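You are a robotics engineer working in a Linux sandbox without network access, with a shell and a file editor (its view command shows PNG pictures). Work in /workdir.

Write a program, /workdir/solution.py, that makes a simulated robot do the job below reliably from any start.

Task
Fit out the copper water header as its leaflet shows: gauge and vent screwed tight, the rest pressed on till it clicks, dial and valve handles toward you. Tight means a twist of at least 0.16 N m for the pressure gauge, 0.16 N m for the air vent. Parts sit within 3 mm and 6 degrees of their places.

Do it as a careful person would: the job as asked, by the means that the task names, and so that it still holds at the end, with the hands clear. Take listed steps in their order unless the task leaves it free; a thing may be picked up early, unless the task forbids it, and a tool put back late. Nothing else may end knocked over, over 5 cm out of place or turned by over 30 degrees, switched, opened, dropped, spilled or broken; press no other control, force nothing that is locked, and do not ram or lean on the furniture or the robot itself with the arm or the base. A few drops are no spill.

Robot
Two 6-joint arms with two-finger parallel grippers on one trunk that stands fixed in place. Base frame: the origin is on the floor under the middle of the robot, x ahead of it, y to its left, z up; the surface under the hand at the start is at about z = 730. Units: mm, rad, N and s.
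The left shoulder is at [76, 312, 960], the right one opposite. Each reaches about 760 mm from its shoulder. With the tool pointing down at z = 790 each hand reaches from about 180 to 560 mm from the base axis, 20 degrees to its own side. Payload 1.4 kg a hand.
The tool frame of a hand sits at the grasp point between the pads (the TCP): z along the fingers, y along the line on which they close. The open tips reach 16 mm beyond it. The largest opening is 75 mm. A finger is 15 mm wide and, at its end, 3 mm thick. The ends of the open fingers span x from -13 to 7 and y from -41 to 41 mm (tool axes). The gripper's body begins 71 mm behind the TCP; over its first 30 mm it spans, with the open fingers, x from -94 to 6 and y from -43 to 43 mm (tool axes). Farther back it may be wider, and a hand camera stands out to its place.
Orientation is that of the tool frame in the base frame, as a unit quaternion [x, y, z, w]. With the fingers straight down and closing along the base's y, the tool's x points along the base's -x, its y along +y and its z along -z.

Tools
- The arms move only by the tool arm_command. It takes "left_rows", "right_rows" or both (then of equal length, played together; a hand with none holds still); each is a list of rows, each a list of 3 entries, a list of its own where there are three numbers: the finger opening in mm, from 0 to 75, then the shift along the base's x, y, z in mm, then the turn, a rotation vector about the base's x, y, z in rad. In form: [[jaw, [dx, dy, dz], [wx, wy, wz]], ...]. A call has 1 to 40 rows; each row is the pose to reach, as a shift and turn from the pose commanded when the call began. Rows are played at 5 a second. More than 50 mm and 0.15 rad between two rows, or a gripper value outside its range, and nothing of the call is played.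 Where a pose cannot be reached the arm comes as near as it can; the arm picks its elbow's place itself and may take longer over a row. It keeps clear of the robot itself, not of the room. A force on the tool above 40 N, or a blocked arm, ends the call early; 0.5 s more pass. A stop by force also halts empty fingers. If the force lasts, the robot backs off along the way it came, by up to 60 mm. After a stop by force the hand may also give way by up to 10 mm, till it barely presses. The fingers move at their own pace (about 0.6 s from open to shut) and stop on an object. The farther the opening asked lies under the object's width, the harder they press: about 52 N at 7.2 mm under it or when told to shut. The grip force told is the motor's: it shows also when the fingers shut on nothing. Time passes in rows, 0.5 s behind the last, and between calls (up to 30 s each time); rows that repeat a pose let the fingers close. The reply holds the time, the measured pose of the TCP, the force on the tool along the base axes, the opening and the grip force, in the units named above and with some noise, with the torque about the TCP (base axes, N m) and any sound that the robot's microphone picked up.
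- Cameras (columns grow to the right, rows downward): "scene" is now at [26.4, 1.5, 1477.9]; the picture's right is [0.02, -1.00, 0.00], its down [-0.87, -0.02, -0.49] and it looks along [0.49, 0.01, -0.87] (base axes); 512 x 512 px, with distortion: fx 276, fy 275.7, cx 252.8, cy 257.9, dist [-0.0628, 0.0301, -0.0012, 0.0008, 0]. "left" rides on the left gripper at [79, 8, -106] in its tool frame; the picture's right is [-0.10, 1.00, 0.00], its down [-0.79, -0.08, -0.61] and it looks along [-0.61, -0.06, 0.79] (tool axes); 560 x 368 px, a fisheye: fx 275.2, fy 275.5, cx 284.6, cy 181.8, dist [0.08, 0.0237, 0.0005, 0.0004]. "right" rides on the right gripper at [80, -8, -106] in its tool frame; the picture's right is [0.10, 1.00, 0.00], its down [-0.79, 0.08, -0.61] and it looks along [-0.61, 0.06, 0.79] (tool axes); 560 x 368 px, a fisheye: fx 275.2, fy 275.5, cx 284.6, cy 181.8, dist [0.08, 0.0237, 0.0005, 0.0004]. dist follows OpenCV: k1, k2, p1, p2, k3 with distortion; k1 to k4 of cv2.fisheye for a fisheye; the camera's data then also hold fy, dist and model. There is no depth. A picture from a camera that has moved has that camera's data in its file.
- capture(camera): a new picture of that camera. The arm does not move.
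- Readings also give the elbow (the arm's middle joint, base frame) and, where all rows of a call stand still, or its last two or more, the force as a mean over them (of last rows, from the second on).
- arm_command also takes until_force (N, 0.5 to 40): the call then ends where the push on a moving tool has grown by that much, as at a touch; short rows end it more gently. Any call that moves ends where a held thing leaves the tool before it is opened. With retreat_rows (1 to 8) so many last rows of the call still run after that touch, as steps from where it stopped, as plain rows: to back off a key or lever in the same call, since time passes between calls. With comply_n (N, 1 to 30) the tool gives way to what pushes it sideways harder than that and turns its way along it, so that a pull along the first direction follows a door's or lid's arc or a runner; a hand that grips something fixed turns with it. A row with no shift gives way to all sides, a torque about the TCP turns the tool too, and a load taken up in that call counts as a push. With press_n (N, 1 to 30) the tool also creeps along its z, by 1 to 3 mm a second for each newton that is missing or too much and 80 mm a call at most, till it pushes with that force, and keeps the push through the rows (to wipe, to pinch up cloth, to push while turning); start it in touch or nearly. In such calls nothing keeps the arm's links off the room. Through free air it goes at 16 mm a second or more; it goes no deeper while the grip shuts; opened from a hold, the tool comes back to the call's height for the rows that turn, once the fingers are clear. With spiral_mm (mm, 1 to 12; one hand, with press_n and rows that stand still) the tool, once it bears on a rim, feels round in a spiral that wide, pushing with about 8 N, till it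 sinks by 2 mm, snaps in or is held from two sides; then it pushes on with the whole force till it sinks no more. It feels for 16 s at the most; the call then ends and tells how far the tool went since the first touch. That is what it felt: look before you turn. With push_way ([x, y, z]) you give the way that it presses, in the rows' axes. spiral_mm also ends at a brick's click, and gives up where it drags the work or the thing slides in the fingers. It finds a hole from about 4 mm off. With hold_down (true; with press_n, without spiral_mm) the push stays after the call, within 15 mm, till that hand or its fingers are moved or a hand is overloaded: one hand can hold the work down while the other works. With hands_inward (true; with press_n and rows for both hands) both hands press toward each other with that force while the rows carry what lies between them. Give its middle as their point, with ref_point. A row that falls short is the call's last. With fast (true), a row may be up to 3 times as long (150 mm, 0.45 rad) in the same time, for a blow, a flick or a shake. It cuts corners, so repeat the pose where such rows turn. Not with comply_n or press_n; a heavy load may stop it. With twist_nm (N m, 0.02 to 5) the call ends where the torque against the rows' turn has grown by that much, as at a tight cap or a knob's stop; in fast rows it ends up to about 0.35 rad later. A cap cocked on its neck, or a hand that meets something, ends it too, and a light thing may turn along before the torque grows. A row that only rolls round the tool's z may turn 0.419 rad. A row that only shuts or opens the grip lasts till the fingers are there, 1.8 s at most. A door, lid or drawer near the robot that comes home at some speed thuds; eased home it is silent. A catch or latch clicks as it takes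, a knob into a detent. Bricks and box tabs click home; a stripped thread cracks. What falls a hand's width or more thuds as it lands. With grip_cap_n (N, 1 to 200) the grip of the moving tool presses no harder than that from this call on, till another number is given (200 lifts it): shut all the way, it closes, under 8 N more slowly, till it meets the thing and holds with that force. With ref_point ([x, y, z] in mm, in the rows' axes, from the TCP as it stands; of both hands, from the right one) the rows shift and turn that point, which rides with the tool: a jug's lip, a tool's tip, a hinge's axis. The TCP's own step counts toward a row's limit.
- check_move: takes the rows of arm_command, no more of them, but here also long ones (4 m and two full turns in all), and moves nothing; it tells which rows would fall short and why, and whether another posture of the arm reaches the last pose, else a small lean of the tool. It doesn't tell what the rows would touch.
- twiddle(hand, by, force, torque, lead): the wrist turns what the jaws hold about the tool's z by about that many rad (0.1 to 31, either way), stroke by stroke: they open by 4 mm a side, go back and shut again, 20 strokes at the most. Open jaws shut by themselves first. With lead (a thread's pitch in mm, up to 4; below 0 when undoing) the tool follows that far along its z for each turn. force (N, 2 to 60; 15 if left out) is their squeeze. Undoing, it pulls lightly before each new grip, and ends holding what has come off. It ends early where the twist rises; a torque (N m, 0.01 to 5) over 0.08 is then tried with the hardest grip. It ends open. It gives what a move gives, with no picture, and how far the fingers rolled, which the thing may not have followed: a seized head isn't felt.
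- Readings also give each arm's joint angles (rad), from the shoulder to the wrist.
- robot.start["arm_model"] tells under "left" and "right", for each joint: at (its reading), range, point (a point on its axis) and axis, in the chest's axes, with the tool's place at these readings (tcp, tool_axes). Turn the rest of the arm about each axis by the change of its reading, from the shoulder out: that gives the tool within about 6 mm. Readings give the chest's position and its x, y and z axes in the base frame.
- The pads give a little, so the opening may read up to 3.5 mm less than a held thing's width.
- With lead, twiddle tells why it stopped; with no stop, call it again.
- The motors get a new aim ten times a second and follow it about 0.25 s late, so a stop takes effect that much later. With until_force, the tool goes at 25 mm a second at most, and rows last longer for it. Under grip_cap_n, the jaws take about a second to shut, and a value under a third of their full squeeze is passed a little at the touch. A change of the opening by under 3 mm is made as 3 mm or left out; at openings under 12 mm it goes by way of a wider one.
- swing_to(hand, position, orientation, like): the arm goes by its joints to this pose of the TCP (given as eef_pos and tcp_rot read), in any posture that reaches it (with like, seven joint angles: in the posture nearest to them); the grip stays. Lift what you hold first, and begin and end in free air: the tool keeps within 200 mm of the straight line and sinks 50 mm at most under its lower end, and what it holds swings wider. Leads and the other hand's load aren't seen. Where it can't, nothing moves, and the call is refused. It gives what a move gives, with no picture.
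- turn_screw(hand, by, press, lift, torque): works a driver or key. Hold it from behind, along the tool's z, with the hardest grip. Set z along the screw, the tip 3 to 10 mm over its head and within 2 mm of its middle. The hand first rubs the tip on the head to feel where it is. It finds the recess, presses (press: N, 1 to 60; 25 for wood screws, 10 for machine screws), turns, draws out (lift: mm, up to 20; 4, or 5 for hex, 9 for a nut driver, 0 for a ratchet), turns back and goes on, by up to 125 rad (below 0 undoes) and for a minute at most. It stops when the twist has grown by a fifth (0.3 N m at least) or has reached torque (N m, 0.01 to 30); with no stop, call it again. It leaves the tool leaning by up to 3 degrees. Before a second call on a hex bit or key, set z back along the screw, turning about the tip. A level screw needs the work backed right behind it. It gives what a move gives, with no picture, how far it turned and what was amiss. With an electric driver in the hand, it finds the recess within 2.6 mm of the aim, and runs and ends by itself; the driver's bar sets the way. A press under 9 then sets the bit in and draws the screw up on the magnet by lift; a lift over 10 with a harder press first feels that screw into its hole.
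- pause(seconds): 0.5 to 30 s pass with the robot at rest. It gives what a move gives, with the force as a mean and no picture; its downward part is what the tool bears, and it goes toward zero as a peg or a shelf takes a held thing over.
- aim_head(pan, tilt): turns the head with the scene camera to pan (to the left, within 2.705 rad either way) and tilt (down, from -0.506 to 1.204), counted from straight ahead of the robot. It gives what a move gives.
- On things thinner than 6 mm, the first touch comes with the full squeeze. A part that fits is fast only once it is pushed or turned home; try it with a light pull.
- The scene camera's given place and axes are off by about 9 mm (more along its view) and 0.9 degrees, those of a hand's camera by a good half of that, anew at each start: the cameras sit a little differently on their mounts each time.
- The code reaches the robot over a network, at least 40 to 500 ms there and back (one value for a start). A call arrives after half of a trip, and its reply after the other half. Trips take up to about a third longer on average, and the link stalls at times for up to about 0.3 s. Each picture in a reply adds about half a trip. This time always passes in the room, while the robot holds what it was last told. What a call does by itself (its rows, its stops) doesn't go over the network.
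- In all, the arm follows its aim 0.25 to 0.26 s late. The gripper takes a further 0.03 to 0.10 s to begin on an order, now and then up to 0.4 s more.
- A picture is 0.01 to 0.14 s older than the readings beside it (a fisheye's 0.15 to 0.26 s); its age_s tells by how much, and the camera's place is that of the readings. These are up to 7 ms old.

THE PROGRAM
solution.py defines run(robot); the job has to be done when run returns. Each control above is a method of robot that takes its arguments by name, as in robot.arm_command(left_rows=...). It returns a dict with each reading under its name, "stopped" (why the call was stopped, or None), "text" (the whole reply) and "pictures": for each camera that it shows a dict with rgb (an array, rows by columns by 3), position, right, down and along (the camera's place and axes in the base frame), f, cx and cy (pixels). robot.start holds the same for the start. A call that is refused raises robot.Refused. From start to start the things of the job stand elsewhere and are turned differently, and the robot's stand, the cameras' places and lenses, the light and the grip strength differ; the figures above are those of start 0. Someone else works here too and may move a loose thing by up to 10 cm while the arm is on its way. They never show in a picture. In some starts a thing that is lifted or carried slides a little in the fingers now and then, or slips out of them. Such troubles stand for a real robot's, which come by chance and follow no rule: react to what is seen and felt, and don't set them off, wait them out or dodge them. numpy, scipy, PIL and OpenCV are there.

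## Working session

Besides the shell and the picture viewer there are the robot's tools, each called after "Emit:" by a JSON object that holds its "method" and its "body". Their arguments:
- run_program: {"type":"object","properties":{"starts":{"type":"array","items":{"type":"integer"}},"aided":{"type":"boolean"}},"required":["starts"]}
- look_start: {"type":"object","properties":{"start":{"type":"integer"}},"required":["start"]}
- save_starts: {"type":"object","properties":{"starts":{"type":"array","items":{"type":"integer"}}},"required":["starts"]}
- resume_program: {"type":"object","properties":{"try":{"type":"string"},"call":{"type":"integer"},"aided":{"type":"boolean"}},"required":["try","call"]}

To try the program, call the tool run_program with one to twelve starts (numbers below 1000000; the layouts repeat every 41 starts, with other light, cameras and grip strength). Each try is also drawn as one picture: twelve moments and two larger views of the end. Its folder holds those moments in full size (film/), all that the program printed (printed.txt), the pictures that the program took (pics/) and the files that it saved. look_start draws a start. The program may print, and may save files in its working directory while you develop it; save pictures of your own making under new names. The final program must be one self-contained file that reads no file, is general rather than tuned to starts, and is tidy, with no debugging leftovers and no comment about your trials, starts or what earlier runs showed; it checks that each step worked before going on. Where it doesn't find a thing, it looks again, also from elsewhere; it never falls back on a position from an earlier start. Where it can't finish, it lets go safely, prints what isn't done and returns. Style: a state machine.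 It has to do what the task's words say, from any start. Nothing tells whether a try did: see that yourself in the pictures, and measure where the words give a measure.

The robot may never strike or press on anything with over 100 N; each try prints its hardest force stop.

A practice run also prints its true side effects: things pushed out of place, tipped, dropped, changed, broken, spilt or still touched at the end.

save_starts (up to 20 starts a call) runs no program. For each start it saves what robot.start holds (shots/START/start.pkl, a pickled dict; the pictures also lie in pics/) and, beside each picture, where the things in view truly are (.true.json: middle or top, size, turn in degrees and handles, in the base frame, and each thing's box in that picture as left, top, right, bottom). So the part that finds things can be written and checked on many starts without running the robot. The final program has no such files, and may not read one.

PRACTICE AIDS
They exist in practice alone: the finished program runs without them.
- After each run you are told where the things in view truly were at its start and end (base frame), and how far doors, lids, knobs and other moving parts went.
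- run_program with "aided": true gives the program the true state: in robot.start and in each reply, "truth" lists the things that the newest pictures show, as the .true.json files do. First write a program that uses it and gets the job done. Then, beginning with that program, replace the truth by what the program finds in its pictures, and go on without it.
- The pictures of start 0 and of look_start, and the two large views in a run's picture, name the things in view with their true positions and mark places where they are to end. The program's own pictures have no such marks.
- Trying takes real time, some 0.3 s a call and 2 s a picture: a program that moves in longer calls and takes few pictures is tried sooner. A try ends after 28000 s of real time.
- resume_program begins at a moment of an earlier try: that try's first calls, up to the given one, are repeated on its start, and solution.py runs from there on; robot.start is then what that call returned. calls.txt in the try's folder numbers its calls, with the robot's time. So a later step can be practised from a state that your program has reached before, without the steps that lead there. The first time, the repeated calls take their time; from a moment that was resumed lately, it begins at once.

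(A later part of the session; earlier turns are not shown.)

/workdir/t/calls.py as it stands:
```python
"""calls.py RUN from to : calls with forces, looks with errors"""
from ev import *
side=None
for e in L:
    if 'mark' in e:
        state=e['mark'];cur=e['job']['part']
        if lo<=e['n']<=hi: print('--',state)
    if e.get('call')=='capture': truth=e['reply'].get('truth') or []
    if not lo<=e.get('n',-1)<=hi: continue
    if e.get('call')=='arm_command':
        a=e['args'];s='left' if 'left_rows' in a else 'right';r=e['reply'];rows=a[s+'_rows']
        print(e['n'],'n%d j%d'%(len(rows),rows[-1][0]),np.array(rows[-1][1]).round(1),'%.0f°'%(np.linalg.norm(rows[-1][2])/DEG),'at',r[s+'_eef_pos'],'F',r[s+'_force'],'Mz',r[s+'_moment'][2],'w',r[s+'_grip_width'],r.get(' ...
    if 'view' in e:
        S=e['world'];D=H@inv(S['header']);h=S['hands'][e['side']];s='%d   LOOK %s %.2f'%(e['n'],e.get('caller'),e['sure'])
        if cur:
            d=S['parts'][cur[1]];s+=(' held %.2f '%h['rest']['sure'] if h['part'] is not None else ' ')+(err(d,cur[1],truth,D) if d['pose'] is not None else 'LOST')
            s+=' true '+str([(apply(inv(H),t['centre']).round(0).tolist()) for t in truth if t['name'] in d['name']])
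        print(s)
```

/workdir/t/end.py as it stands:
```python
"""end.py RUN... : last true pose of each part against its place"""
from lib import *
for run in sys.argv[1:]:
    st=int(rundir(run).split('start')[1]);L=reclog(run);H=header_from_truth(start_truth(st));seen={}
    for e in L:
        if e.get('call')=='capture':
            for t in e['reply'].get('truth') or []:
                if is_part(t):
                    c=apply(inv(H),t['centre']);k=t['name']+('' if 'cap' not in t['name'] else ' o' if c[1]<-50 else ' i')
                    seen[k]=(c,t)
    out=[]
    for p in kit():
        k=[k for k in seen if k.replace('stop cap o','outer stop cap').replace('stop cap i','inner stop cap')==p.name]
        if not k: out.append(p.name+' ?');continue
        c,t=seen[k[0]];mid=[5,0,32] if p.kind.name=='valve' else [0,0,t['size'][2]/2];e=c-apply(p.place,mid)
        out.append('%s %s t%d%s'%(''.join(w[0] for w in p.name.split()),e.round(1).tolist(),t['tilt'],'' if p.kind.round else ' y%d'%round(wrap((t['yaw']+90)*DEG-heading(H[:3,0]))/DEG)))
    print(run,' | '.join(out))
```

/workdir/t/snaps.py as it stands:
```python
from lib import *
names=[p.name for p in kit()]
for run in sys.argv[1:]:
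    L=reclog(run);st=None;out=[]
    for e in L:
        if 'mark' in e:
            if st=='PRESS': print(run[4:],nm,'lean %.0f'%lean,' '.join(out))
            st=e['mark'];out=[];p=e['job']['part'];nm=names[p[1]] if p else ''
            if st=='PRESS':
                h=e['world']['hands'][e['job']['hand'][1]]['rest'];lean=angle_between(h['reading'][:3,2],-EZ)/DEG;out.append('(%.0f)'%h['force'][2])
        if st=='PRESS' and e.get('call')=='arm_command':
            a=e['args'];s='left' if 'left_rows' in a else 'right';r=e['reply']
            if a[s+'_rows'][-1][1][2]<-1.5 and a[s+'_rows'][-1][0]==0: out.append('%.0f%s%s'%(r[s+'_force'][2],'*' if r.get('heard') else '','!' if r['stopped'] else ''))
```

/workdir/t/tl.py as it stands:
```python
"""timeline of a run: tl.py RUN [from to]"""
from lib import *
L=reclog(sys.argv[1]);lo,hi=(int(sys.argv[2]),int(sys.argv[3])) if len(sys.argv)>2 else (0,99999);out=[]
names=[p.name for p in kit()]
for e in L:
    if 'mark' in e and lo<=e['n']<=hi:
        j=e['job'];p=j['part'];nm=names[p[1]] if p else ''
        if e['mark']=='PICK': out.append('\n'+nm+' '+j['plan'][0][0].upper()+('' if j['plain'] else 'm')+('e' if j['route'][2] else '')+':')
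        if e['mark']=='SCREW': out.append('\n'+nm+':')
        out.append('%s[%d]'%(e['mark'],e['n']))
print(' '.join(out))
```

```bash
cd /workdir; tail -2 train3.txt; ./py t/tl.py 038; ./py t/end.py 038_start0; sed -i "s/e\['job'\]\['hand'\]\[1\]/e['world']['side']/; s/if a\[s+'_rows'\]\[-1\]\[1\]\[2\]<-1.5 and a\[s+'_rows'\]\[-1\]\[0\]==0: out.append('%.0f%s%s'%(r\[s+'_force'\]\[2\],/if a[s+'_rows'][-1][0]==0: out.append('%.0f|%.0f%s%s'%(r[s+'_force'][2],np.hypot(*r[s+'_force'][:2]),/" t/snaps.py; ./py t/snaps.py 038_start0
```

```text
14534 0.51 0.4049
14874 0.52 0.4424
ORIENT[0] SURVEY[4] CHOOSE[25] 
pressure gauge L: PICK[25] CARRY[37] PUT_DOWN[39] CHOOSE[46] 
orange valve Lme: PICK[46] CARRY[54] PUT_DOWN[56] CHOOSE[61] 
pressure gauge L: PICK[61] CARRY[69] PUT_DOWN[71] CHOOSE[78] 
pressure gauge L: PICK[78] CARRY[89] PUT_DOWN[91] CHOOSE[98] 
pressure gauge L: PICK[98] CARRY[107] PUT_DOWN[109] CHOOSE[116] 
pressure gauge L: PICK[116] CARRY[124] SET_ON[126] CHOOSE[239] 
pressure gauge: SCREW[239] CHOOSE[349] 
air vent R: PICK[349] CARRY[359] PUT_DOWN[361] CHOOSE[367] 
air vent R: PICK[367] CARRY[376] SET_ON[378] CHOOSE[393] 
air vent: SCREW[393] CHOOSE[494] 
white valve Rme: PICK[494] CARRY[502] PUT_DOWN[504] CHOOSE[510] 
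outer stop cap R: PICK[510] CARRY[518] SET_ON[520] PRESS[532] CHOOSE[539] 
inner stop cap R: PICK[539] CARRY[549] SET_ON[551] PRESS[579] CHOOSE[588] 
orange valve R: PICK[588] CARRY[596] RECOVER[599] CARRY[601] PUT_DOWN[603] CHOOSE[610] 
orange valve R: PICK[610] CARRY[618] SET_ON[620] PRESS[633] CHOOSE[643] 
white valve L: PICK[643] CARRY[656] PUT_DOWN[658] CHOOSE[665] 
white valve R: PICK[665] CARRY[676] SET_ON[678] PRESS[688] CHOOSE[696] 
red valve Le: PICK[696] CARRY[706] PUT_DOWN[708] CHOOSE[715] 
blue valve Rm: PICK[715] CARRY[724] PUT_DOWN[726] CHOOSE[734] 
blue valve L: PICK[734] CARRY[745] PUT_DOWN[747] CHOOSE[754] 
blue valve L: PICK[754] CARRY[762] SET_ON[764] PRESS[777] CHOOSE[788] 
red valve L: PICK[788] CARRY[797] PUT_DOWN[799] CHOOSE[806] 
red valve L: PICK[806] CARRY[814] SET_ON[816] PRESS[831] CHOOSE[843] 
red valve L: PICK[843] PRESS[849] CHOOSE[855] 
orange pipe L: PICK[855] CARRY[863] SET_ON[865] PRESS[892] CHOOSE[899] 
white pipe L: PICK[899] CARRY[908] PUT_DOWN[910] CHOOSE[918] 
white pipe R: PICK[918] CARRY[927] SET_ON[929] PRESS[941] CHOOSE[950] 
blue pipe L: PICK[950] CARRY[959] SET_ON[961] PRESS[984] CHOOSE[992] 
red pipe L: PICK[992] CARRY[1001] SET_ON[1003] PRESS[1015] CHOOSE[1024] CHOOSE[1024] SEEK[1024] CHOOSE[1029] CHOOSE[1029] SEEK[1029] CHOOSE[1034] CHOOSE[1034] SEEK[1034] CHOOSE[1039] CHOOSE[1039] INSPECT[1039] FINISH[1045] END[1047]
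038_start0 pg [0.0, 0.0, 0.5] t0 y0 | av [0.0, 0.0, 0.0] t0 | osc [0.0, 0.0, 0.0] t0 | isc [0.0, 0.0, 0.0] t0 | ov [0.0, 0.0, 0.0] t0 y-3 | wv [0.0, 0.0, 0.0] t1 y-1 | bv [0.0, 0.0, 0.0] t0 y-3 | rv [0.0, 0.0, 0.0] t0 y4 | op [0.0, 0.0, 0.0] t0 | wp [110.0, -1.0, -139.0] t90 | bp [0.0, 0.0, 0.0] t0 | rp [0.0, 0.0, 0.0] t0
start0 outer stop cap lean 39 (10) 17|1 23|2* 25|15 12|4
start0 inner stop cap lean 31 (9) 11|1 15|2 20|3 24|3* 11|6 3|4
start0 orange valve lean 24 (11) 14|2 17|1 20|1 20|1* 9|5 -2|6
start0 white valve lean 34 (12) 17|1 19|4* 14|2 0|4
start0 blue valve lean 26 (9) 11|2 16|3 16|2 18|1 21|2* 10|6 0|5
start0 red valve lean 24 (8) 9|5 12|1 17|3 15|1* 7|5 -2|3 -2|1
start0 red valve lean 32 (2) 3|3
start0 orange pipe lean 46 (7) 13|2 19|1* 13|7 6|3
start0 white pipe lean 35 (13) 17|2 23|3 27|3 7|4! 4|0 2|2
start0 blue pipe lean 32 (10) 16|3 23|2 29|3* 20|4 5|4
start0 red pipe lean 32 (8) 13|2 19|1 25|2 32|2* 21|8 2|7
```

View /workdir/runs/038_start0/film.png

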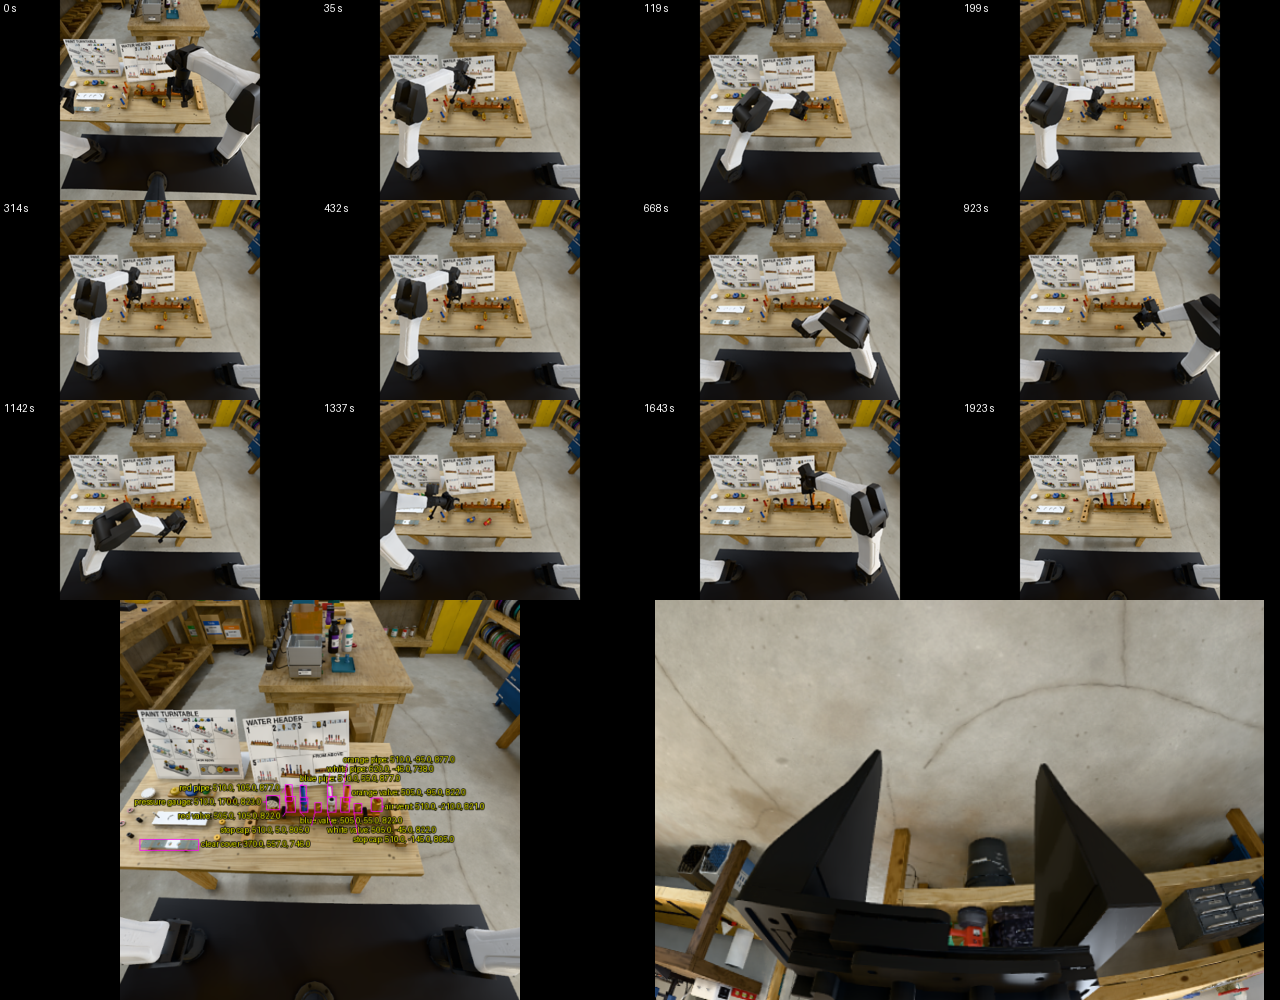

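```bash
cd /workdir; ./py t/calls.py 038 927 950 | cut -c1-260; ./py t/calls.py 038 116 240 | grep -E "LOOK|--" | cut -c1-150
```

```text
927   LOOK pick 0.60 held 0.59 [ 3.69  2.73 -7.57] tilt 5.8/1.0 foot 42 true [[-119.0, 58.0, 87.0]]
-- CARRY
928 n13 j0 [117.2 -85.8 110.6] 25° at [503.0, -45.2, 960.4] F [0.0, 0.3, 0.3] Mz -0.03 w 14.8  
929   LOOK carry 0.83 held 0.29 [ 4.49  1.28 -8.51] tilt 0.7/5.0 foot 156 true [[-4.0, -26.0, 202.0]]
-- SET_ON
930 n4 j0 [ -0.3   0.3 -20.5] 1° at [502.2, -44.7, 939.7] F [0.7, 0.2, 0.6] Mz -0.02 w 14.8  
931   LOOK bring 0.82 held 0.31 [ 4.32  1.46 -8.33] tilt 0.9/6.0 foot 135 true [[-5.0, -27.0, 181.0]]
932 n2 j0 [0.2 0.5 0.3] 1° at [502.6, -44.7, 937.8] F [1.8, 1.4, 0.2] Mz 0.0 w 14.8  
933 n2 j0 [-0.2  0.2  2.4] 1° at [502.1, -43.8, 939.8] F [1.1, 0.8, -1.3] Mz 0.0 w 14.8  
934   LOOK bring 0.80 held 0.31 [ 4.    1.31 -7.57] tilt 0.5/5.0 foot 134 true [[-4.0, -26.0, 180.0]]
935 n2 j0 [ 0.   0.  -3.5] 0° at [501.9, -44.4, 936.9] F [3.4, 1.8, 0.5] Mz -0.02 w 14.8  
936 n2 j0 [ 0.2  0.2 -3.5] 0° at [502.0, -44.3, 934.2] F [1.8, -0.2, 0.8] Mz 0.0 w 14.8  
937 n2 j0 [ 0.1 -0.  -3.5] 0° at [502.1, -43.9, 931.8] F [0.5, 0.3, 0.7] Mz 0.04 w 14.8  
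938 n2 j0 [ 0.  -0.5 -3.5] 0° at [502.5, -43.3, 928.7] F [0.2, -0.2, 1.7] Mz -0.01 w 14.8  
939 n2 j0 [-0.3 -1.1 -3.5] 0° at [502.7, -44.0, 927.2] F [0.9, 1.2, 6.3] Mz 0.01 w 14.8  
940 n2 j0 [-0.4 -0.6 -3.5] 0° at [502.7, -44.4, 926.6] F [-2.2, -0.9, 6.5] Mz 0.0 w 14.8  
941 n2 j0 [-0.4 -0.3 -3.5] 0° at [503.1, -45.0, 925.7] F [-1.0, -0.2, 12.9] Mz -0.04 w 14.8  
-- PRESS
942 n6 j0 [-40.4 -18.2 -21.3] 11° at [497.9, -46.1, 921.9] F [1.5, 1.5, 17.4] Mz -0.01 w 14.8  
943 n3 j0 [-11.2  -5.5  -9.9] 3° at [496.1, -47.0, 918.8] F [1.1, 2.3, 22.7] Mz -0.03 w 14.8  
944 n3 j0 [-13.4  -6.5  -9.4] 4° at [494.8, -47.4, 913.0] F [1.8, 1.8, 27.0] Mz -0.02 w 14.8  
945 n3 j0 [-11.2  -5.5 -10.1] 3° at [510.0, -40.5, 925.3] F [-3.5, -2.3, 7.4] Mz -0.04 w 14.8  stopped in row 3 (right hand): the force on the tool passed its limit at 42 N (the readings are from after the stop); the commanded pose is now the measured one
946 n3 j0 [-10.5 -11.2   1.1] 5° at [502.4, -46.3, 925.6] F [-0.3, 0.2, 3.6] Mz 0.02 w 14.8  
947 n2 j0 [6.8 3.2 6.3] 2° at [503.5, -46.2, 926.5] F [1.1, 1.7, 2.5] Mz -0.02 w 14.8  
948 n2 j28 [ 0. -0. -0.] 0° at [491.6, -54.1, 920.2] F [-1.1, -0.5, 0.9] Mz 0.01 w 28.8 thud 
949 n5 j28 [-12.1  -1.9  43.4] 0° at [478.6, -57.6, 959.7] F [0.2, 0.4, -1.3] Mz 0.04 w 28.8  
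950   LOOK let_go 0.48 [-0.   0.  -0.3] tilt 90.0/90.0 foot -3 true [[110.0, -26.0, 8.0]]
-- CHOOSE
-- PICK
116   LOOK let_go 0.74 [ 1.85  4.81 -0.93] tilt 3.1/0.0 yaw 1.3 foot 0 true [[-108.0, 192.0, 38.0]]
-- CHOOSE
-- PICK
118   LOOK follow 0.80 [ 0.97  1.41 -1.05] tilt 0.7/0.0 yaw 0.8 foot 0 true [[-108.0, 192.0, 38.0]]
120   LOOK follow 0.73 [ 0.81  0.7  -1.44] tilt 0.6/0.0 yaw 0.5 foot 0 true [[-108.0, 192.0, 38.0]]
124   LOOK pick 0.79 held 0.49 [ 0.31  0.74 -0.44] tilt 1.3/0.0 yaw 0.4 foot 27 true [[-107.0, 192.0, 64.0]]
-- CARRY
126   LOOK carry 0.86 held 0.36 [-1.27 -0.03  0.19] tilt 1.3/1.0 yaw 0.0 foot 87 true [[0.0, 195.0, 125.0]]
-- SET_ON
132   LOOK bring 0.82 held 0.68 [-0.55  0.61 -0.08] tilt 0.5/1.0 yaw -0.3 foot 69 true [[0.0, 189.0, 107.0]]
137   LOOK start_thread 0.84 held 0.35 [-0.97  0.07  0.04] tilt 0.3/0.0 yaw 0.6 foot 61 true [[0.0, 190.0, 98.0]]
140   LOOK set_on 0.84 held 0.50 [-1.74  0.68  0.16] tilt 0.3/0.0 yaw -0.4 foot 71 true [[-1.0, 190.0, 108.0]]
145   LOOK bring 0.81 held 0.43 [-0.88  0.49 -0.53] tilt 0.1/0.0 yaw -0.6 foot 69 true [[2.0, 191.0, 107.0]]
148   LOOK bring 0.84 held 0.63 [-0.96 -0.2   0.23] tilt 0.2/0.0 yaw -0.1 foot 70 true [[3.0, 190.0, 107.0]]
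153   LOOK start_thread 0.85 held 0.18 [-1.05  0.08 -0.07] tilt 0.4/0.0 yaw -0.0 foot 61 true [[0.0, 190.0, 98.0]]
156   LOOK set_on 0.85 held 0.57 [-1.42  0.18 -0.12] tilt 0.2/0.0 yaw -0.3 foot 68 true [[0.0, 190.0, 106.0]]
158   LOOK bring 0.87 held 0.67 [-1.32  0.21 -0.01] tilt 0.1/0.0 yaw -1.0 foot 69 true [[0.0, 190.0, 106.0]]
163   LOOK start_thread 0.84 held 0.13 [-1.    0.1   0.03] tilt 0.4/0.0 yaw 0.1 foot 61 true [[0.0, 190.0, 98.0]]
166   LOOK set_on 0.86 held 0.47 [-1.28  0.11 -0.3 ] tilt 0.3/0.0 yaw -0.2 foot 71 true [[0.0, 190.0, 109.0]]
169   LOOK bring 0.84 held 0.56 [-1.09  0.24 -0.34] tilt 0.2/0.0 yaw -0.6 foot 70 true [[1.0, 190.0, 108.0]]
171   LOOK bring 0.80 held 0.55 [-1.47  0.25 -0.  ] tilt 0.4/0.0 yaw -0.6 foot 69 true [[2.0, 191.0, 106.0]]
174   LOOK bring 0.85 held 0.55 [-1.1   0.53  0.31] tilt 0.6/0.0 yaw -0.0 foot 69 true [[1.0, 192.0, 106.0]]
177   LOOK bring 0.84 held 0.64 [-0.73 -0.02 -0.43] tilt 0.5/0.0 yaw -0.6 foot 68 true [[1.0, 192.0, 106.0]]
182   LOOK start_thread 0.83 held 0.13 [-0.98  0.07 -0.05] tilt 0.6/0.0 yaw -0.4 foot 61 true [[0.0, 190.0, 98.0]]
185   LOOK set_on 0.84 held 0.44 [-1.27 -0.25  0.29] tilt 0.6/0.0 yaw -0.8 foot 72 true [[1.0, 190.0, 109.0]]
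188   LOOK bring 0.81 held 0.68 [-1.62  0.32 -0.33] tilt 0.6/1.0 yaw -0.7 foot 69 true [[2.0, 190.0, 107.0]]
191   LOOK bring 0.87 held 0.54 [-1.14 -0.3  -0.44] tilt 0.7/1.0 yaw -0.3 foot 69 true [[1.0, 189.0, 107.0]]
196   LOOK start_thread 0.84 held 0.37 [-1.04  0.09 -0.13] tilt 0.3/0.0 yaw -0.1 foot 61 true [[0.0, 190.0, 98.0]]
199   LOOK set_on 0.87 held 0.74 [-1.41  0.06 -0.62] tilt 0.2/0.0 yaw 0.6 foot 72 true [[0.0, 190.0, 110.0]]
202   LOOK bring 0.84 held 0.50 [-0.9   0.11 -0.04] tilt 0.3/0.0 yaw -0.8 foot 70 true [[4.0, 189.0, 107.0]]
207   LOOK start_thread 0.85 held 0.40 [-1.41  0.13 -0.1 ] tilt 1.9/0.0 yaw -0.5 foot 61 true [[0.0, 190.0, 98.0]]
210   LOOK set_on 0.87 held 0.58 [-2.01  0.44 -0.2 ] tilt 2.0/0.0 yaw -0.0 foot 68 true [[1.0, 190.0, 105.0]]
214   LOOK bring 0.81 held 0.56 [-1.7  -0.39 -0.9 ] tilt 1.4/2.0 yaw 0.3 foot 70 true [[0.0, 192.0, 108.0]]
218   LOOK bring 0.84 held 0.69 [-1.82  0.69 -0.37] tilt 1.4/1.0 yaw -1.1 foot 69 true [[-2.0, 190.0, 107.0]]
222   LOOK bring 0.85 held 0.63 [-1.52  0.54 -0.12] tilt 0.3/2.0 yaw -0.4 foot 68 true [[-2.0, 189.0, 106.0]]
228   LOOK bring 0.84 held 0.73 [-1.63  0.61 -0.73] tilt 1.0/2.0 yaw -0.7 foot 71 true [[-1.0, 189.0, 109.0]]
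230   LOOK bring 0.85 held 0.66 [-1.39  0.18  0.06] tilt 0.3/1.0 yaw -0.9 foot 69 true [[-1.0, 190.0, 107.0]]
235   LOOK start_thread 0.85 held 0.54 [-1.09  0.25 -0.1 ] tilt 0.7/0.0 yaw -1.3 foot 61 true [[0.0, 190.0, 98.0]]
239   LOOK let_go 0.89 [-0.18  0.05 -0.43] tilt 0.8/0.0 yaw -0.2 foot 61 true [[0.0, 190.0, 98.0]]
-- CHOOSE
-- SCREW
```

```bash
cd /workdir && tail -n 5 train3.txt && wc -l src/*.py && ps aux | grep train | head -3
```

```text
13467 0.46 0.4425
13847 0.48 0.4609
14193 0.49 0.4479
14534 0.51 0.4049
14874 0.52 0.4424
   114 src/a_geom.py
   200 src/b_shapes.py
    66 src/c_things.py
    47 src/d_camera.py
    49 src/e_classifier.py
   204 src/f_fitting.py
   278 src/g_kinematics.py
   240 src/h_grasps.py
   214 src/i_hands.py
   392 src/j_workplace.py
   471 src/k_job.py
   504 src/z_weights.py
  2779 total
agent     7775  0.0  0.0   4320  2652 ?        S    21:49   0:00 grep train
```

```bash
cd /workdir && cat src/k_job.py
```

```text
# --------------------------------------------------------------------------
# The job: a state machine.  Each state's method does one step, checks it and names the next state.
# --------------------------------------------------------------------------

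State = Enum("State", "ORIENT SURVEY CHOOSE SEEK PICK CARRY PUT_DOWN SET_ON PRESS PUSH_HOME SCREW INSPECT "
                      "RECOVER LAY_DOWN FINISH DONE")

MOST_EFFORTS, MOST_SEARCHES, MOST_TROUBLES = 20, 3, 60
THREAD_TURNS, THREAD_PITCH = 4.0, 1.5
TIGHT = 0.4  # N m over the free thread's torque: well above the 0.16 asked for, as the reading holds some friction.
PECKS = np.array([[0, 0], [1.5, 0], [-1.5, 0], [0, 1.5], [0, -1.5], [3, 0], [-3, 0]])


class Job:
    def __init__(self, robot):
        self.world = Workplace(robot)
        self.part = self.route = self.goal = self.plan = None
        self.width, self.plain = 0.0, False
        self.troubles = self.fumbles = self.inspections = 0

    @property
    def hand(self):
        return self.world.hand

    def open_parts(self):
        """The parts that are still to be fitted and haven't been given up."""
        def hopeful(p):
            return p.efforts < MOST_EFFORTS and (p.pose is not None or p.searches < MOST_SEARCHES)

        return [p for p in self.world.parts
                if not p.fitted and hopeful(p) and (p.base is None or hopeful(p.base) or p.base.seated and p.base.fast)]

    # ---- seeing what there is

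    def orient(self):
        """Parks the arms and finds the header with the head's camera."""
        world = self.world
        world.take(None)
        ahead = world.robot.start["head pan, tilt"][0]
        for tilt, pan in zip(*grid([0.95, 0.75], ahead + np.array([0, 0.6, -0.6, 1.2, -1.2]))):
            view = world.head_view(pan, float(tilt))
            header = world.spot_header(view)
            if header and abs(heading(header.centre) - pan) > 0.2:
                view = world.head_view(heading(header.centre))
                header = world.spot_header(view)
            if header:
                world.anchor(header, view)
                return State.SURVEY
        print("The header was not found.")
        return State.FINISH

    def survey(self):
        """Looks the bench over and finds the parts, those that are easiest to tell first."""
        world = self.world
        views = world.sweep()
        world.fit_leaflet(views, (20, 12, 7, 4, 2))
        for part in sorted(world.parts, key=lambda p: ["valve", "gauge", "vent", "cap", "pipe"].index(p.kind.name)):
            if part.pose is None:
                world.find(part, views)
        return State.CHOOSE

    def seek(self):
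        """Looks for a lost part: from two sides where it was last, then all over the bench."""
        world, part, views = self.world, self.part, []
        part.searches += 1
        for _ in range(2 if part.last is not None else 0):
            views += world.look_at(np.append(part.last[:2], BENCH_Z + 15), [v.eye for v in views])
        if not (views and world.find(part, views, part.last)):
            views += world.sweep([v.eye for v in views] + [world.header.centre + 300 * EZ] * (part.searches > 1))
            for lost in world.parts:
                if lost.pose is None:
                    world.find(lost, views)
        if part.pose is not None:
            part.searches, part.efforts = 0, part.efforts + 1
        return State.CHOOSE

    # ---- planning

    def picks(self, part, room, snug=False):
        """For each arm, the cost and the tool's pose of each grasp of a part where it lies."""
        kind, costs, tools = part.kind, {}, {}
        lift = 45 if kind.name == "pipe" else 30
        for side, hand in self.world.hands.items():
            cost, tool = (a[0] for a in kind_costs(hand.arm, room, kind, part.pose[None], slice(None), lift, snug))
            for shunned_side, T in part.shunned:
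                apart = np.linalg.norm(tool[:, :3, 3] - T[:3, 3], axis=1) + 40 * np.linalg.norm(rotvec_of(inv(T) @ tool), axis=1)
                cost = cost + (shunned_side == side) * 5 * np.exp(-(apart / 14) ** 2)
            costs[side], tools[side] = cost, tool
        return costs, tools

    def plan_for(self, part, errand=False, limit=np.inf):
        """Tells whether there is a way to bring a part on, and if so makes it the plan."""
        world = self.world
        room, arms = world.room(part), {side: hand.arm for side, hand in world.hands.items()}
        place = part.pose if part.seated else world.place(part)
        route = Route(arms, room, part.kind, place, world.spots(room)[:0 if part.seated else None], errand)
        for snug in (False, True):
            costs, tools = self.picks(part, room, snug)
            cost, side, k = route.first(costs)
            if cost < limit:
                self.part, self.route, self.plan = part, route, (side, tools[side][k], jaw_for(part.kind.widths[k], snug))
                self.width, self.plain = part.kind.widths[k], part.kind.plain[k]
                return True
        return False

    def endangered(self, other, part):
        """Whether another part would be hard to get at once this one stands on the header."""
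        world = self.world
        if np.linalg.norm((other.centre - world.place(part)[:3, 3])[:2]) > 220 or other.kind.name == "pipe":
            return False
        later = min(c.min() for c in self.picks(other, world.room(other, [Thing(part.shape, world.place(part))]))[0].values())
        return later > 3.5 and later > 1 + min(c.min() for c in self.picks(other, world.room(other))[0].values())

    def choose(self):
        """Takes up the leaflet's next step; parts that are in its way, or that it would shut in, are moved first."""
        parts = self.open_parts()
        if not parts:
            return State.INSPECT
        for self.part in parts:
            if self.part.pose is None:
                return State.SEEK
        due = sorted((p for p in parts if p.step == parts[0].step), key=lambda p: not p.seated)
        part = self.part = due[0]
        if part.seated:
            if part.kind.threaded:
                return State.SCREW
            if (part.fast or part.presses % 2 == 0) and self.plan_for(part):
                return State.PICK
            part.efforts += 5 * part.fast
            return State.CHOOSE if part.fast else State.PUSH_HOME
        loose = [p for p in parts if not p.seated]
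        for limit, part in [(limit, part) for limit in (14, np.inf) for part in due]:
            if self.plan_for(part, limit=limit):
                for other in loose:
                    if other is not part and self.endangered(other, part) and self.plan_for(other, True):
                        break
                return State.PICK
        ends = np.array([due[0].centre, self.world.place(due[0])[:3, 3]])
        near = {p: np.linalg.norm((ends - p.centre)[:, :2], axis=1).min() for p in loose if p is not due[0]}
        for other in sorted(near, key=near.get):
            if near[other] < 130 and other.kind.name != "pipe" and self.plan_for(other, True):
                return State.PICK
        due[0].efforts += 4
        due[0].lose()
        return State.CHOOSE

    # ---- taking and leaving

    def follow(self, goal):
        """Looks at the part again, and gives the pose that the tool should take now instead of goal."""
        part, before = self.part, self.part.pose
        self.world.look(self.hand, part)
        if part.pose is None or (np.abs(part.miss(before, part.pose)) > np.repeat([12, 20 * DEG], 3)).any():
            raise Trouble("the %s isn't where it was" % part.name)
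        return part.motion(before, part.pose) @ goal

    def come_round(self, goal, jaw):
        """Brings the open fingers round the part, guided by their camera; gives the tool's pose there."""
        world, hand, part = self.world, self.hand, self.part
        way = hand.way_out(world.room(), goal, jaw)
        hand.travel(world.room(), pose(way) @ goal, jaw)
        part.spread = part.spread + (not part.seated) * spread_of([2, 2, 0.7], 2 * DEG)
        for share, tolerance in ((0.35, 3), (0, 1.2)):
            goal = self.follow(goal)
            if not np.isfinite(tool_costs(hand.arm, world.room(part), goal[None], jaw, 10, 2.5)[0]):
                raise Trouble("the fingers have no room round the %s" % part.name)
            hand.settle(pose(share * way) @ goal, tolerance)
        return goal

    def let_go(self, jaw=None):
        """Opens the fingers, draws them off the part and looks at how it stands."""
        world, hand, part = self.world, self.hand, self.part
        hand.grip(jaw or jaw_for(hand.width + 1))
        hand.part, part.spread = None, spread_of([1.5, 1.5, 1], 3 * DEG)
        hand.glide(pose(hand.way_out(world.room(), hand.tool, hand.jaw)) @ hand.tool)
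        world.look(hand, part)
        if part.pose is None:
            raise Trouble("the %s isn't where it was left" % part.name)
        world.seat(part)

    def pick(self):
        """Takes hold of the part as planned, and lifts it unless it stands on its place."""
        side, goal, jaw = self.plan
        hand = self.world.take(side)
        part, self.fumbles = self.part, 0
        part.efforts += 1
        part.shunned.append((side, goal))
        goal = self.come_round(goal, jaw)
        hand.grip(0)
        if not -4.5 < hand.width - self.width < 2.5:
            raise Trouble("the fingers didn't get the %s" % part.name)
        hand.part, hand.clicked = part, False
        hand.grasp = hand.taken = inv(part.pose) @ goal @ pose(apply(inv(goal), hand.tool[:3, 3]) * [1, 0, 1])
        if part.seated:
            return State.PRESS
        hand.glide(raised(hand.tool, 45 if part.kind.name == "pipe" else 30), 8)
        self.world.look(hand)
        part.shunned.pop()
        return State.CARRY

    def carry(self):
        """Carries the part over its place, or over a rest on the bench from which it can be taken anew."""
        world, hand, part = self.world, self.hand, self.part
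        trusted = self.plain and (hand.sure > 0.4 or part.efforts > 6)
        self.goal, final = self.route.goal(hand.side, hand.grasp, jaw_for(self.width), trusted)
        if self.goal is None:
            return State.LAY_DOWN
        grasp = hand.grasp
        hand.travel(world.room(), raised(self.goal, part.kind.entry + 22 if final else 28) @ grasp)
        world.look(hand)
        if np.linalg.norm(rotvec_of(inv(grasp) @ hand.grasp)) > 8 * DEG:
            raise Trouble("the %s has swung in the fingers" % part.name)
        return State.SET_ON if final else State.PUT_DOWN

    def steer(self, goal, tolerance):
        """Moves the held part to a pose, as far as the readings tell."""
        hand = self.hand
        hand.settle(self.part.motion(hand.held, goal) @ hand.tool, tolerance, 8)

    def put_down(self):
        """Sets the part down on the bench."""
        hand, part = self.hand, self.part
        self.steer(raised(self.goal, 5), 2.5)
        hand.sink(0.5 - part.miss(hand.held, self.goal)[2], 8)
        hand.sink(5, 2.5, TOUCH / 2)
        part.lay(raised(hand.held, part.miss(hand.held, self.goal)[2]), spread_of(2, 3 * DEG))
        if hand.force[2] > TOUCH:
            hand.relax()
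        self.let_go()
        return State.CHOOSE

    # ---- fitting

    def bring(self, goal, tolerance):
        """Steers the held part to a pose till a picture shows it there."""
        for _ in range(5):
            self.steer(goal, tolerance)
            self.world.look(self.hand)
            miss = self.part.miss(self.part.pose, goal)
            if np.linalg.norm(miss[:2]) < tolerance and abs(miss[2]) < 2 and np.linalg.norm(miss[3:]) < 1.5 * DEG:
                return
        if np.linalg.norm(miss[:3]) > 3 or np.linalg.norm(miss[3:]) > 3 * DEG:
            raise Trouble("the %s couldn't be steered to its place" % self.part.name)

    def height(self):
        """How far the held part is above its place, by the readings."""
        return self.hand.held[2, 3] + FLEX * self.hand.force[2] - self.world.place(self.part)[2, 3]

    def slide_on(self):
        """Lowers a part that is to be pressed on; tells whether it got past the rim before it met resistance."""
        entry = self.part.kind.entry
        return self.hand.sink(entry + 13, 3.8, TOUCH) and self.height() < entry - 6

    def start_thread(self):
        """Lowers a threaded part and rubs it round on its socket; tells whether a picture shows it in there."""
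        hand, part = self.hand, self.part
        hand.sink(10, 3.5, BUMP)
        hand.dither(2.0)
        self.world.look(hand, strained=True)
        miss = part.miss(part.pose, self.goal)
        inside = -miss[2] < part.kind.entry - 2.2 and np.linalg.norm(miss[:2]) < 3 and np.linalg.norm(miss[3:]) < 5 * DEG
        return inside and (hand.sure > 0.5 or part.efforts > 6)

    def set_on(self):
        """Lowers the part onto its stub or into its socket; where it meets the rim, it tries a little to the side."""
        world, hand, part = self.world, self.hand, self.part
        threaded, above = part.kind.threaded, raised(self.goal, part.kind.entry + 4)
        away = spin(EZ, heading(self.goal[:3, 3] - apply(hand.tool, CAMERA)))
        for peck in PECKS * (1 if threaded else 1.4):
            self.bring(pose(apply(away, [*peck, 0])) @ above, 0.75 if threaded else 1.2)
            if self.start_thread() if threaded else self.slide_on():
                break
            hand.relax()
            hand.glide(raised(hand.tool, max(part.kind.entry + 6 - self.height(), 5)), 4)
            world.look(hand)
        else:
            raise Trouble("the %s didn't go in" % part.name)
        part.seated = True
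        if not threaded:
            return State.PRESS
        hand.relax()
        part.pose = raised(self.goal, THREAD_TURNS * THREAD_PITCH)
        self.let_go()
        return State.CHOOSE

    def press(self):
        """Presses the held part on till it clicks, and turns its handle to the front."""
        world, hand, part = self.world, self.hand, self.part
        place = world.place(part)
        if not part.fast:
            part.presses += 1
            part.fast = hand.press(place[:3, 3], self.height() + 4)
        for _ in range(5 if part.fast and not part.kind.round else 0):
            world.look(hand, strained=True)
            if abs(world.twist(part)) < 1.5 * DEG:
                break
            hand.push(np.array([0, 0, 0, 0, 0, np.clip(world.twist(part), -0.3, 0.3)]), place[:3, 3])
        part.pose = raised(place, 0 if part.fast else max(self.height(), 1)) @ spin(EZ, -world.twist(part))
        self.let_go()
        self.judge(part)
        return State.CHOOSE

    def push_home(self):
        """Presses a part home from above with the shut fingertips, where a grip on it wouldn't hold."""
        world, part = self.world, self.part
        part.efforts, part.presses = part.efforts + 1, part.presses + 1
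        tools = pushing_tools(apply(part.pose, 2 * part.kind.middle))
        costs = {side: tool_costs(hand.arm, world.room(part), tools, 0) + 3 * np.abs(tools[:, 2, 0] + 0.3)
                 for side, hand in world.hands.items()}
        side = min(costs, key=lambda s: costs[s].min())
        if not np.isfinite(costs[side].min()):
            raise Trouble("no arm can push on the %s" % part.name)
        hand, goal = world.take(side), tools[costs[side].argmin()]
        hand.travel(world.room(), raised(goal, 28), 0)
        for rise in (10, 5):
            goal = self.follow(goal)
            hand.settle(raised(goal, rise), 1)
        hand.clicked = False
        if hand.sink(18, 3, TOUCH):
            part.fast = hand.press(part.pose[:3, 3], part.pose[2, 3] - world.place(part)[2, 3] + 5)
        if part.fast:
            part.pose = raised(part.pose, world.place(part)[2, 3] - part.pose[2, 3])
        hand.glide(raised(goal, 25), 6)
        self.judge(part)
        return State.CHOOSE

    def judge(self, part, tolerance=3.5 * DEG):
        """Counts a part as fitted if it is fast on its place and faces the right way."""
        twist = self.world.twist(part)
        part.fitted = part.seated and part.fast and abs(twist) < tolerance
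        if part.fitted:
            part.pose = self.world.place(part) @ spin(EZ, -twist)
        elif part.fast:
            part.efforts += 3

    def screw(self):
        """Turns a threaded part down from above, stroke by stroke, till it is tight."""
        world, part = self.world, self.part
        part.efforts += 1
        jaw, height = (70, 57) if part.kind.name == "gauge" else (46, 52)
        top = apply(world.place(part), [0, 0, height + THREAD_TURNS * THREAD_PITCH])
        ranges = {side: stroke_range(hand.arm, world.room(part), top - 6 * EZ, jaw) for side, hand in world.hands.items()}
        side = min(ranges, key=ranges.get)
        cost, lean, first, last = ranges[side]
        if not np.isfinite(cost):
            raise Trouble("no arm can turn the %s" % part.name)
        hand = world.take(side)
        free, tight, begun = [], False, part.turned

        def tools(azimuths):
            drop = min(part.turned / (2 * np.pi), THREAD_TURNS) * THREAD_PITCH
            return turning_tool(top - drop * EZ, azimuths, lean)

        def start():
            """The gauge can only be taken by its faces or across its rim."""
            return first if part.kind.round else first - (first + DEG - heading(part.pose[:3, 0])) % (np.pi / 2) + DEG

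        at = start()
        self.come_round(tools(at), jaw)
        while not tight:
            if part.turned > max(THREAD_TURNS * 2 * np.pi, begun) + 2 * np.pi:
                raise Trouble("the %s doesn't get tight" % part.name)
            hand.grip(0)
            if hand.width < 15:
                raise Trouble("the fingers didn't get the %s" % part.name)
            loaded, careful = 0.0, False
            while at > last + DEG and not tight:
                easy = (THREAD_TURNS - 0.14) * 2 * np.pi - part.turned
                careful = careful or easy < 3 * DEG
                step = min(at - last, 2.5 * DEG if careful else easy)
                before = hand.tool
                whole = hand.stroke(tools(np.linspace(at, at - step, 2 + int(step / 0.12))[1:]), None if careful else 0.5)
                step = step if whole else -rotvec_of(hand.tool @ inv(before))[2]
                at, part.turned = at - step, part.turned + step
                part.pose = nudge([0, 0, -step * THREAD_PITCH / (2 * np.pi)], -step * EZ, top) @ part.pose
                if whole and not careful:
                    free.append(hand.moment[2])
                torque = hand.moment[2] - (np.median(free) if free else 0.1)
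                loaded = (loaded + step) * (torque > TIGHT / 2)
                tight, careful = careful and (torque > TIGHT or loaded > 20 * DEG), careful or not whole
            hand.relax()
            if not tight:
                hand.grip(jaw)
                back, at = at, start()
                hand.stroke(tools(np.linspace(back, at, 2 + int((at - back) / 0.12))[1:]))
                hand.settle(tools(at), 1.3)
                part.spread = spread_of(0.3, [0.3 * DEG, 0.3 * DEG, 4 * DEG])
                self.follow(tools(at))
        part.fast, part.pose = True, world.place(part) @ spin(EZ, -world.twist(part))
        self.let_go(jaw)
        self.judge(part, 5 * DEG)
        return State.CHOOSE

    # ---- the end, and what goes wrong

    def inspect(self):
        """Looks the header over; a part that is missing or faces the wrong way is taken up again."""
        world, views = self.world, []
        self.inspections += 1
        for y in (110, -110):
            views += world.look_at(apply(world.header.pose, [0, y, 80]), [world.header.centre + 400 * EZ])
        views = [view for view in views if view.sure > 0.4]
        for part in world.parts:
            if part.fitted and views:
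                part.spread = spread_of(0.5, [0.7 * DEG, 0.7 * DEG, 4 * DEG])
                refine(views, world.scene(), [part], (4, 3, 2))
                share, area = np.array([view.agreement(world.scene(), part) for view in views]).T
                self.judge(part, 5.5 * DEG)
                if area.sum() > 400 and share @ area < 0.3 * area.sum():
                    part.lose()
        return State.CHOOSE if self.open_parts() and self.inspections < 3 else State.FINISH

    def recover(self):
        """After a trouble: takes the strain off; a loose part in the hand is carried on, anything else let go."""
        world, hand = self.world, self.hand
        hand.relax()
        if hand.part and not hand.part.seated:
            self.fumbles += 1
            self.plain = self.plain and self.fumbles < 2
            if self.fumbles > 3:
                return State.LAY_DOWN
            if world.room().clearance(hand.arm, hand.q, hand.width, hand.load) < 12:
                hand.glide(raised(hand.tool, 20), 6)
            world.look(hand)
            return State.CARRY
        if hand.part or hand.jaw == 0 and hand.width > 6:
            hand.part = None
            hand.grip(jaw_for(hand.width))
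        if world.room().clearance(hand.arm, hand.q, hand.width) < 12:
            hand.glide(pose(hand.way_out(world.room(), hand.tool, hand.width)) @ hand.tool, 8)
        return State.CHOOSE if self.part else State.SURVEY if world.header else State.ORIENT

    def lay_down(self):
        """Lowers a part that can't be brought anywhere till it touches something, and lets it go there."""
        hand, part = self.hand, self.part
        part.efforts += 2
        try:
            hand.sink(hand.headroom(self.world.room()), 4, TOUCH)
            hand.relax()
        finally:
            part.pose, hand.part = hand.held, None
        self.let_go()
        return State.CHOOSE

    def finish(self):
        """Lets go, parks the arms and tells what isn't done."""
        world = self.world
        try:
            if self.hand.part and not self.hand.part.seated:
                self.lay_down()
            self.recover()
            world.take(None)
        except (Trouble, world.robot.Refused) as trouble:
            print("The arms are not parked: %s." % trouble)
        left = [part.name for part in world.parts if not part.fitted]
        print("Not done: %s." % ", ".join(left) if left else "The header is fitted out.")
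        return State.DONE

    def step(self, state):
        try:
            return getattr(self, state.name.lower())()
        except (Trouble, self.world.robot.Refused) as trouble:
            print("%s: %s." % (state.name, trouble))
            self.troubles += 1
            return State.RECOVER if self.troubles < MOST_TROUBLES else State.FINISH


def run(robot):
    job, state = Job(robot), State.ORIENT
    while state is not State.DONE:
        state = job.step(state)
```

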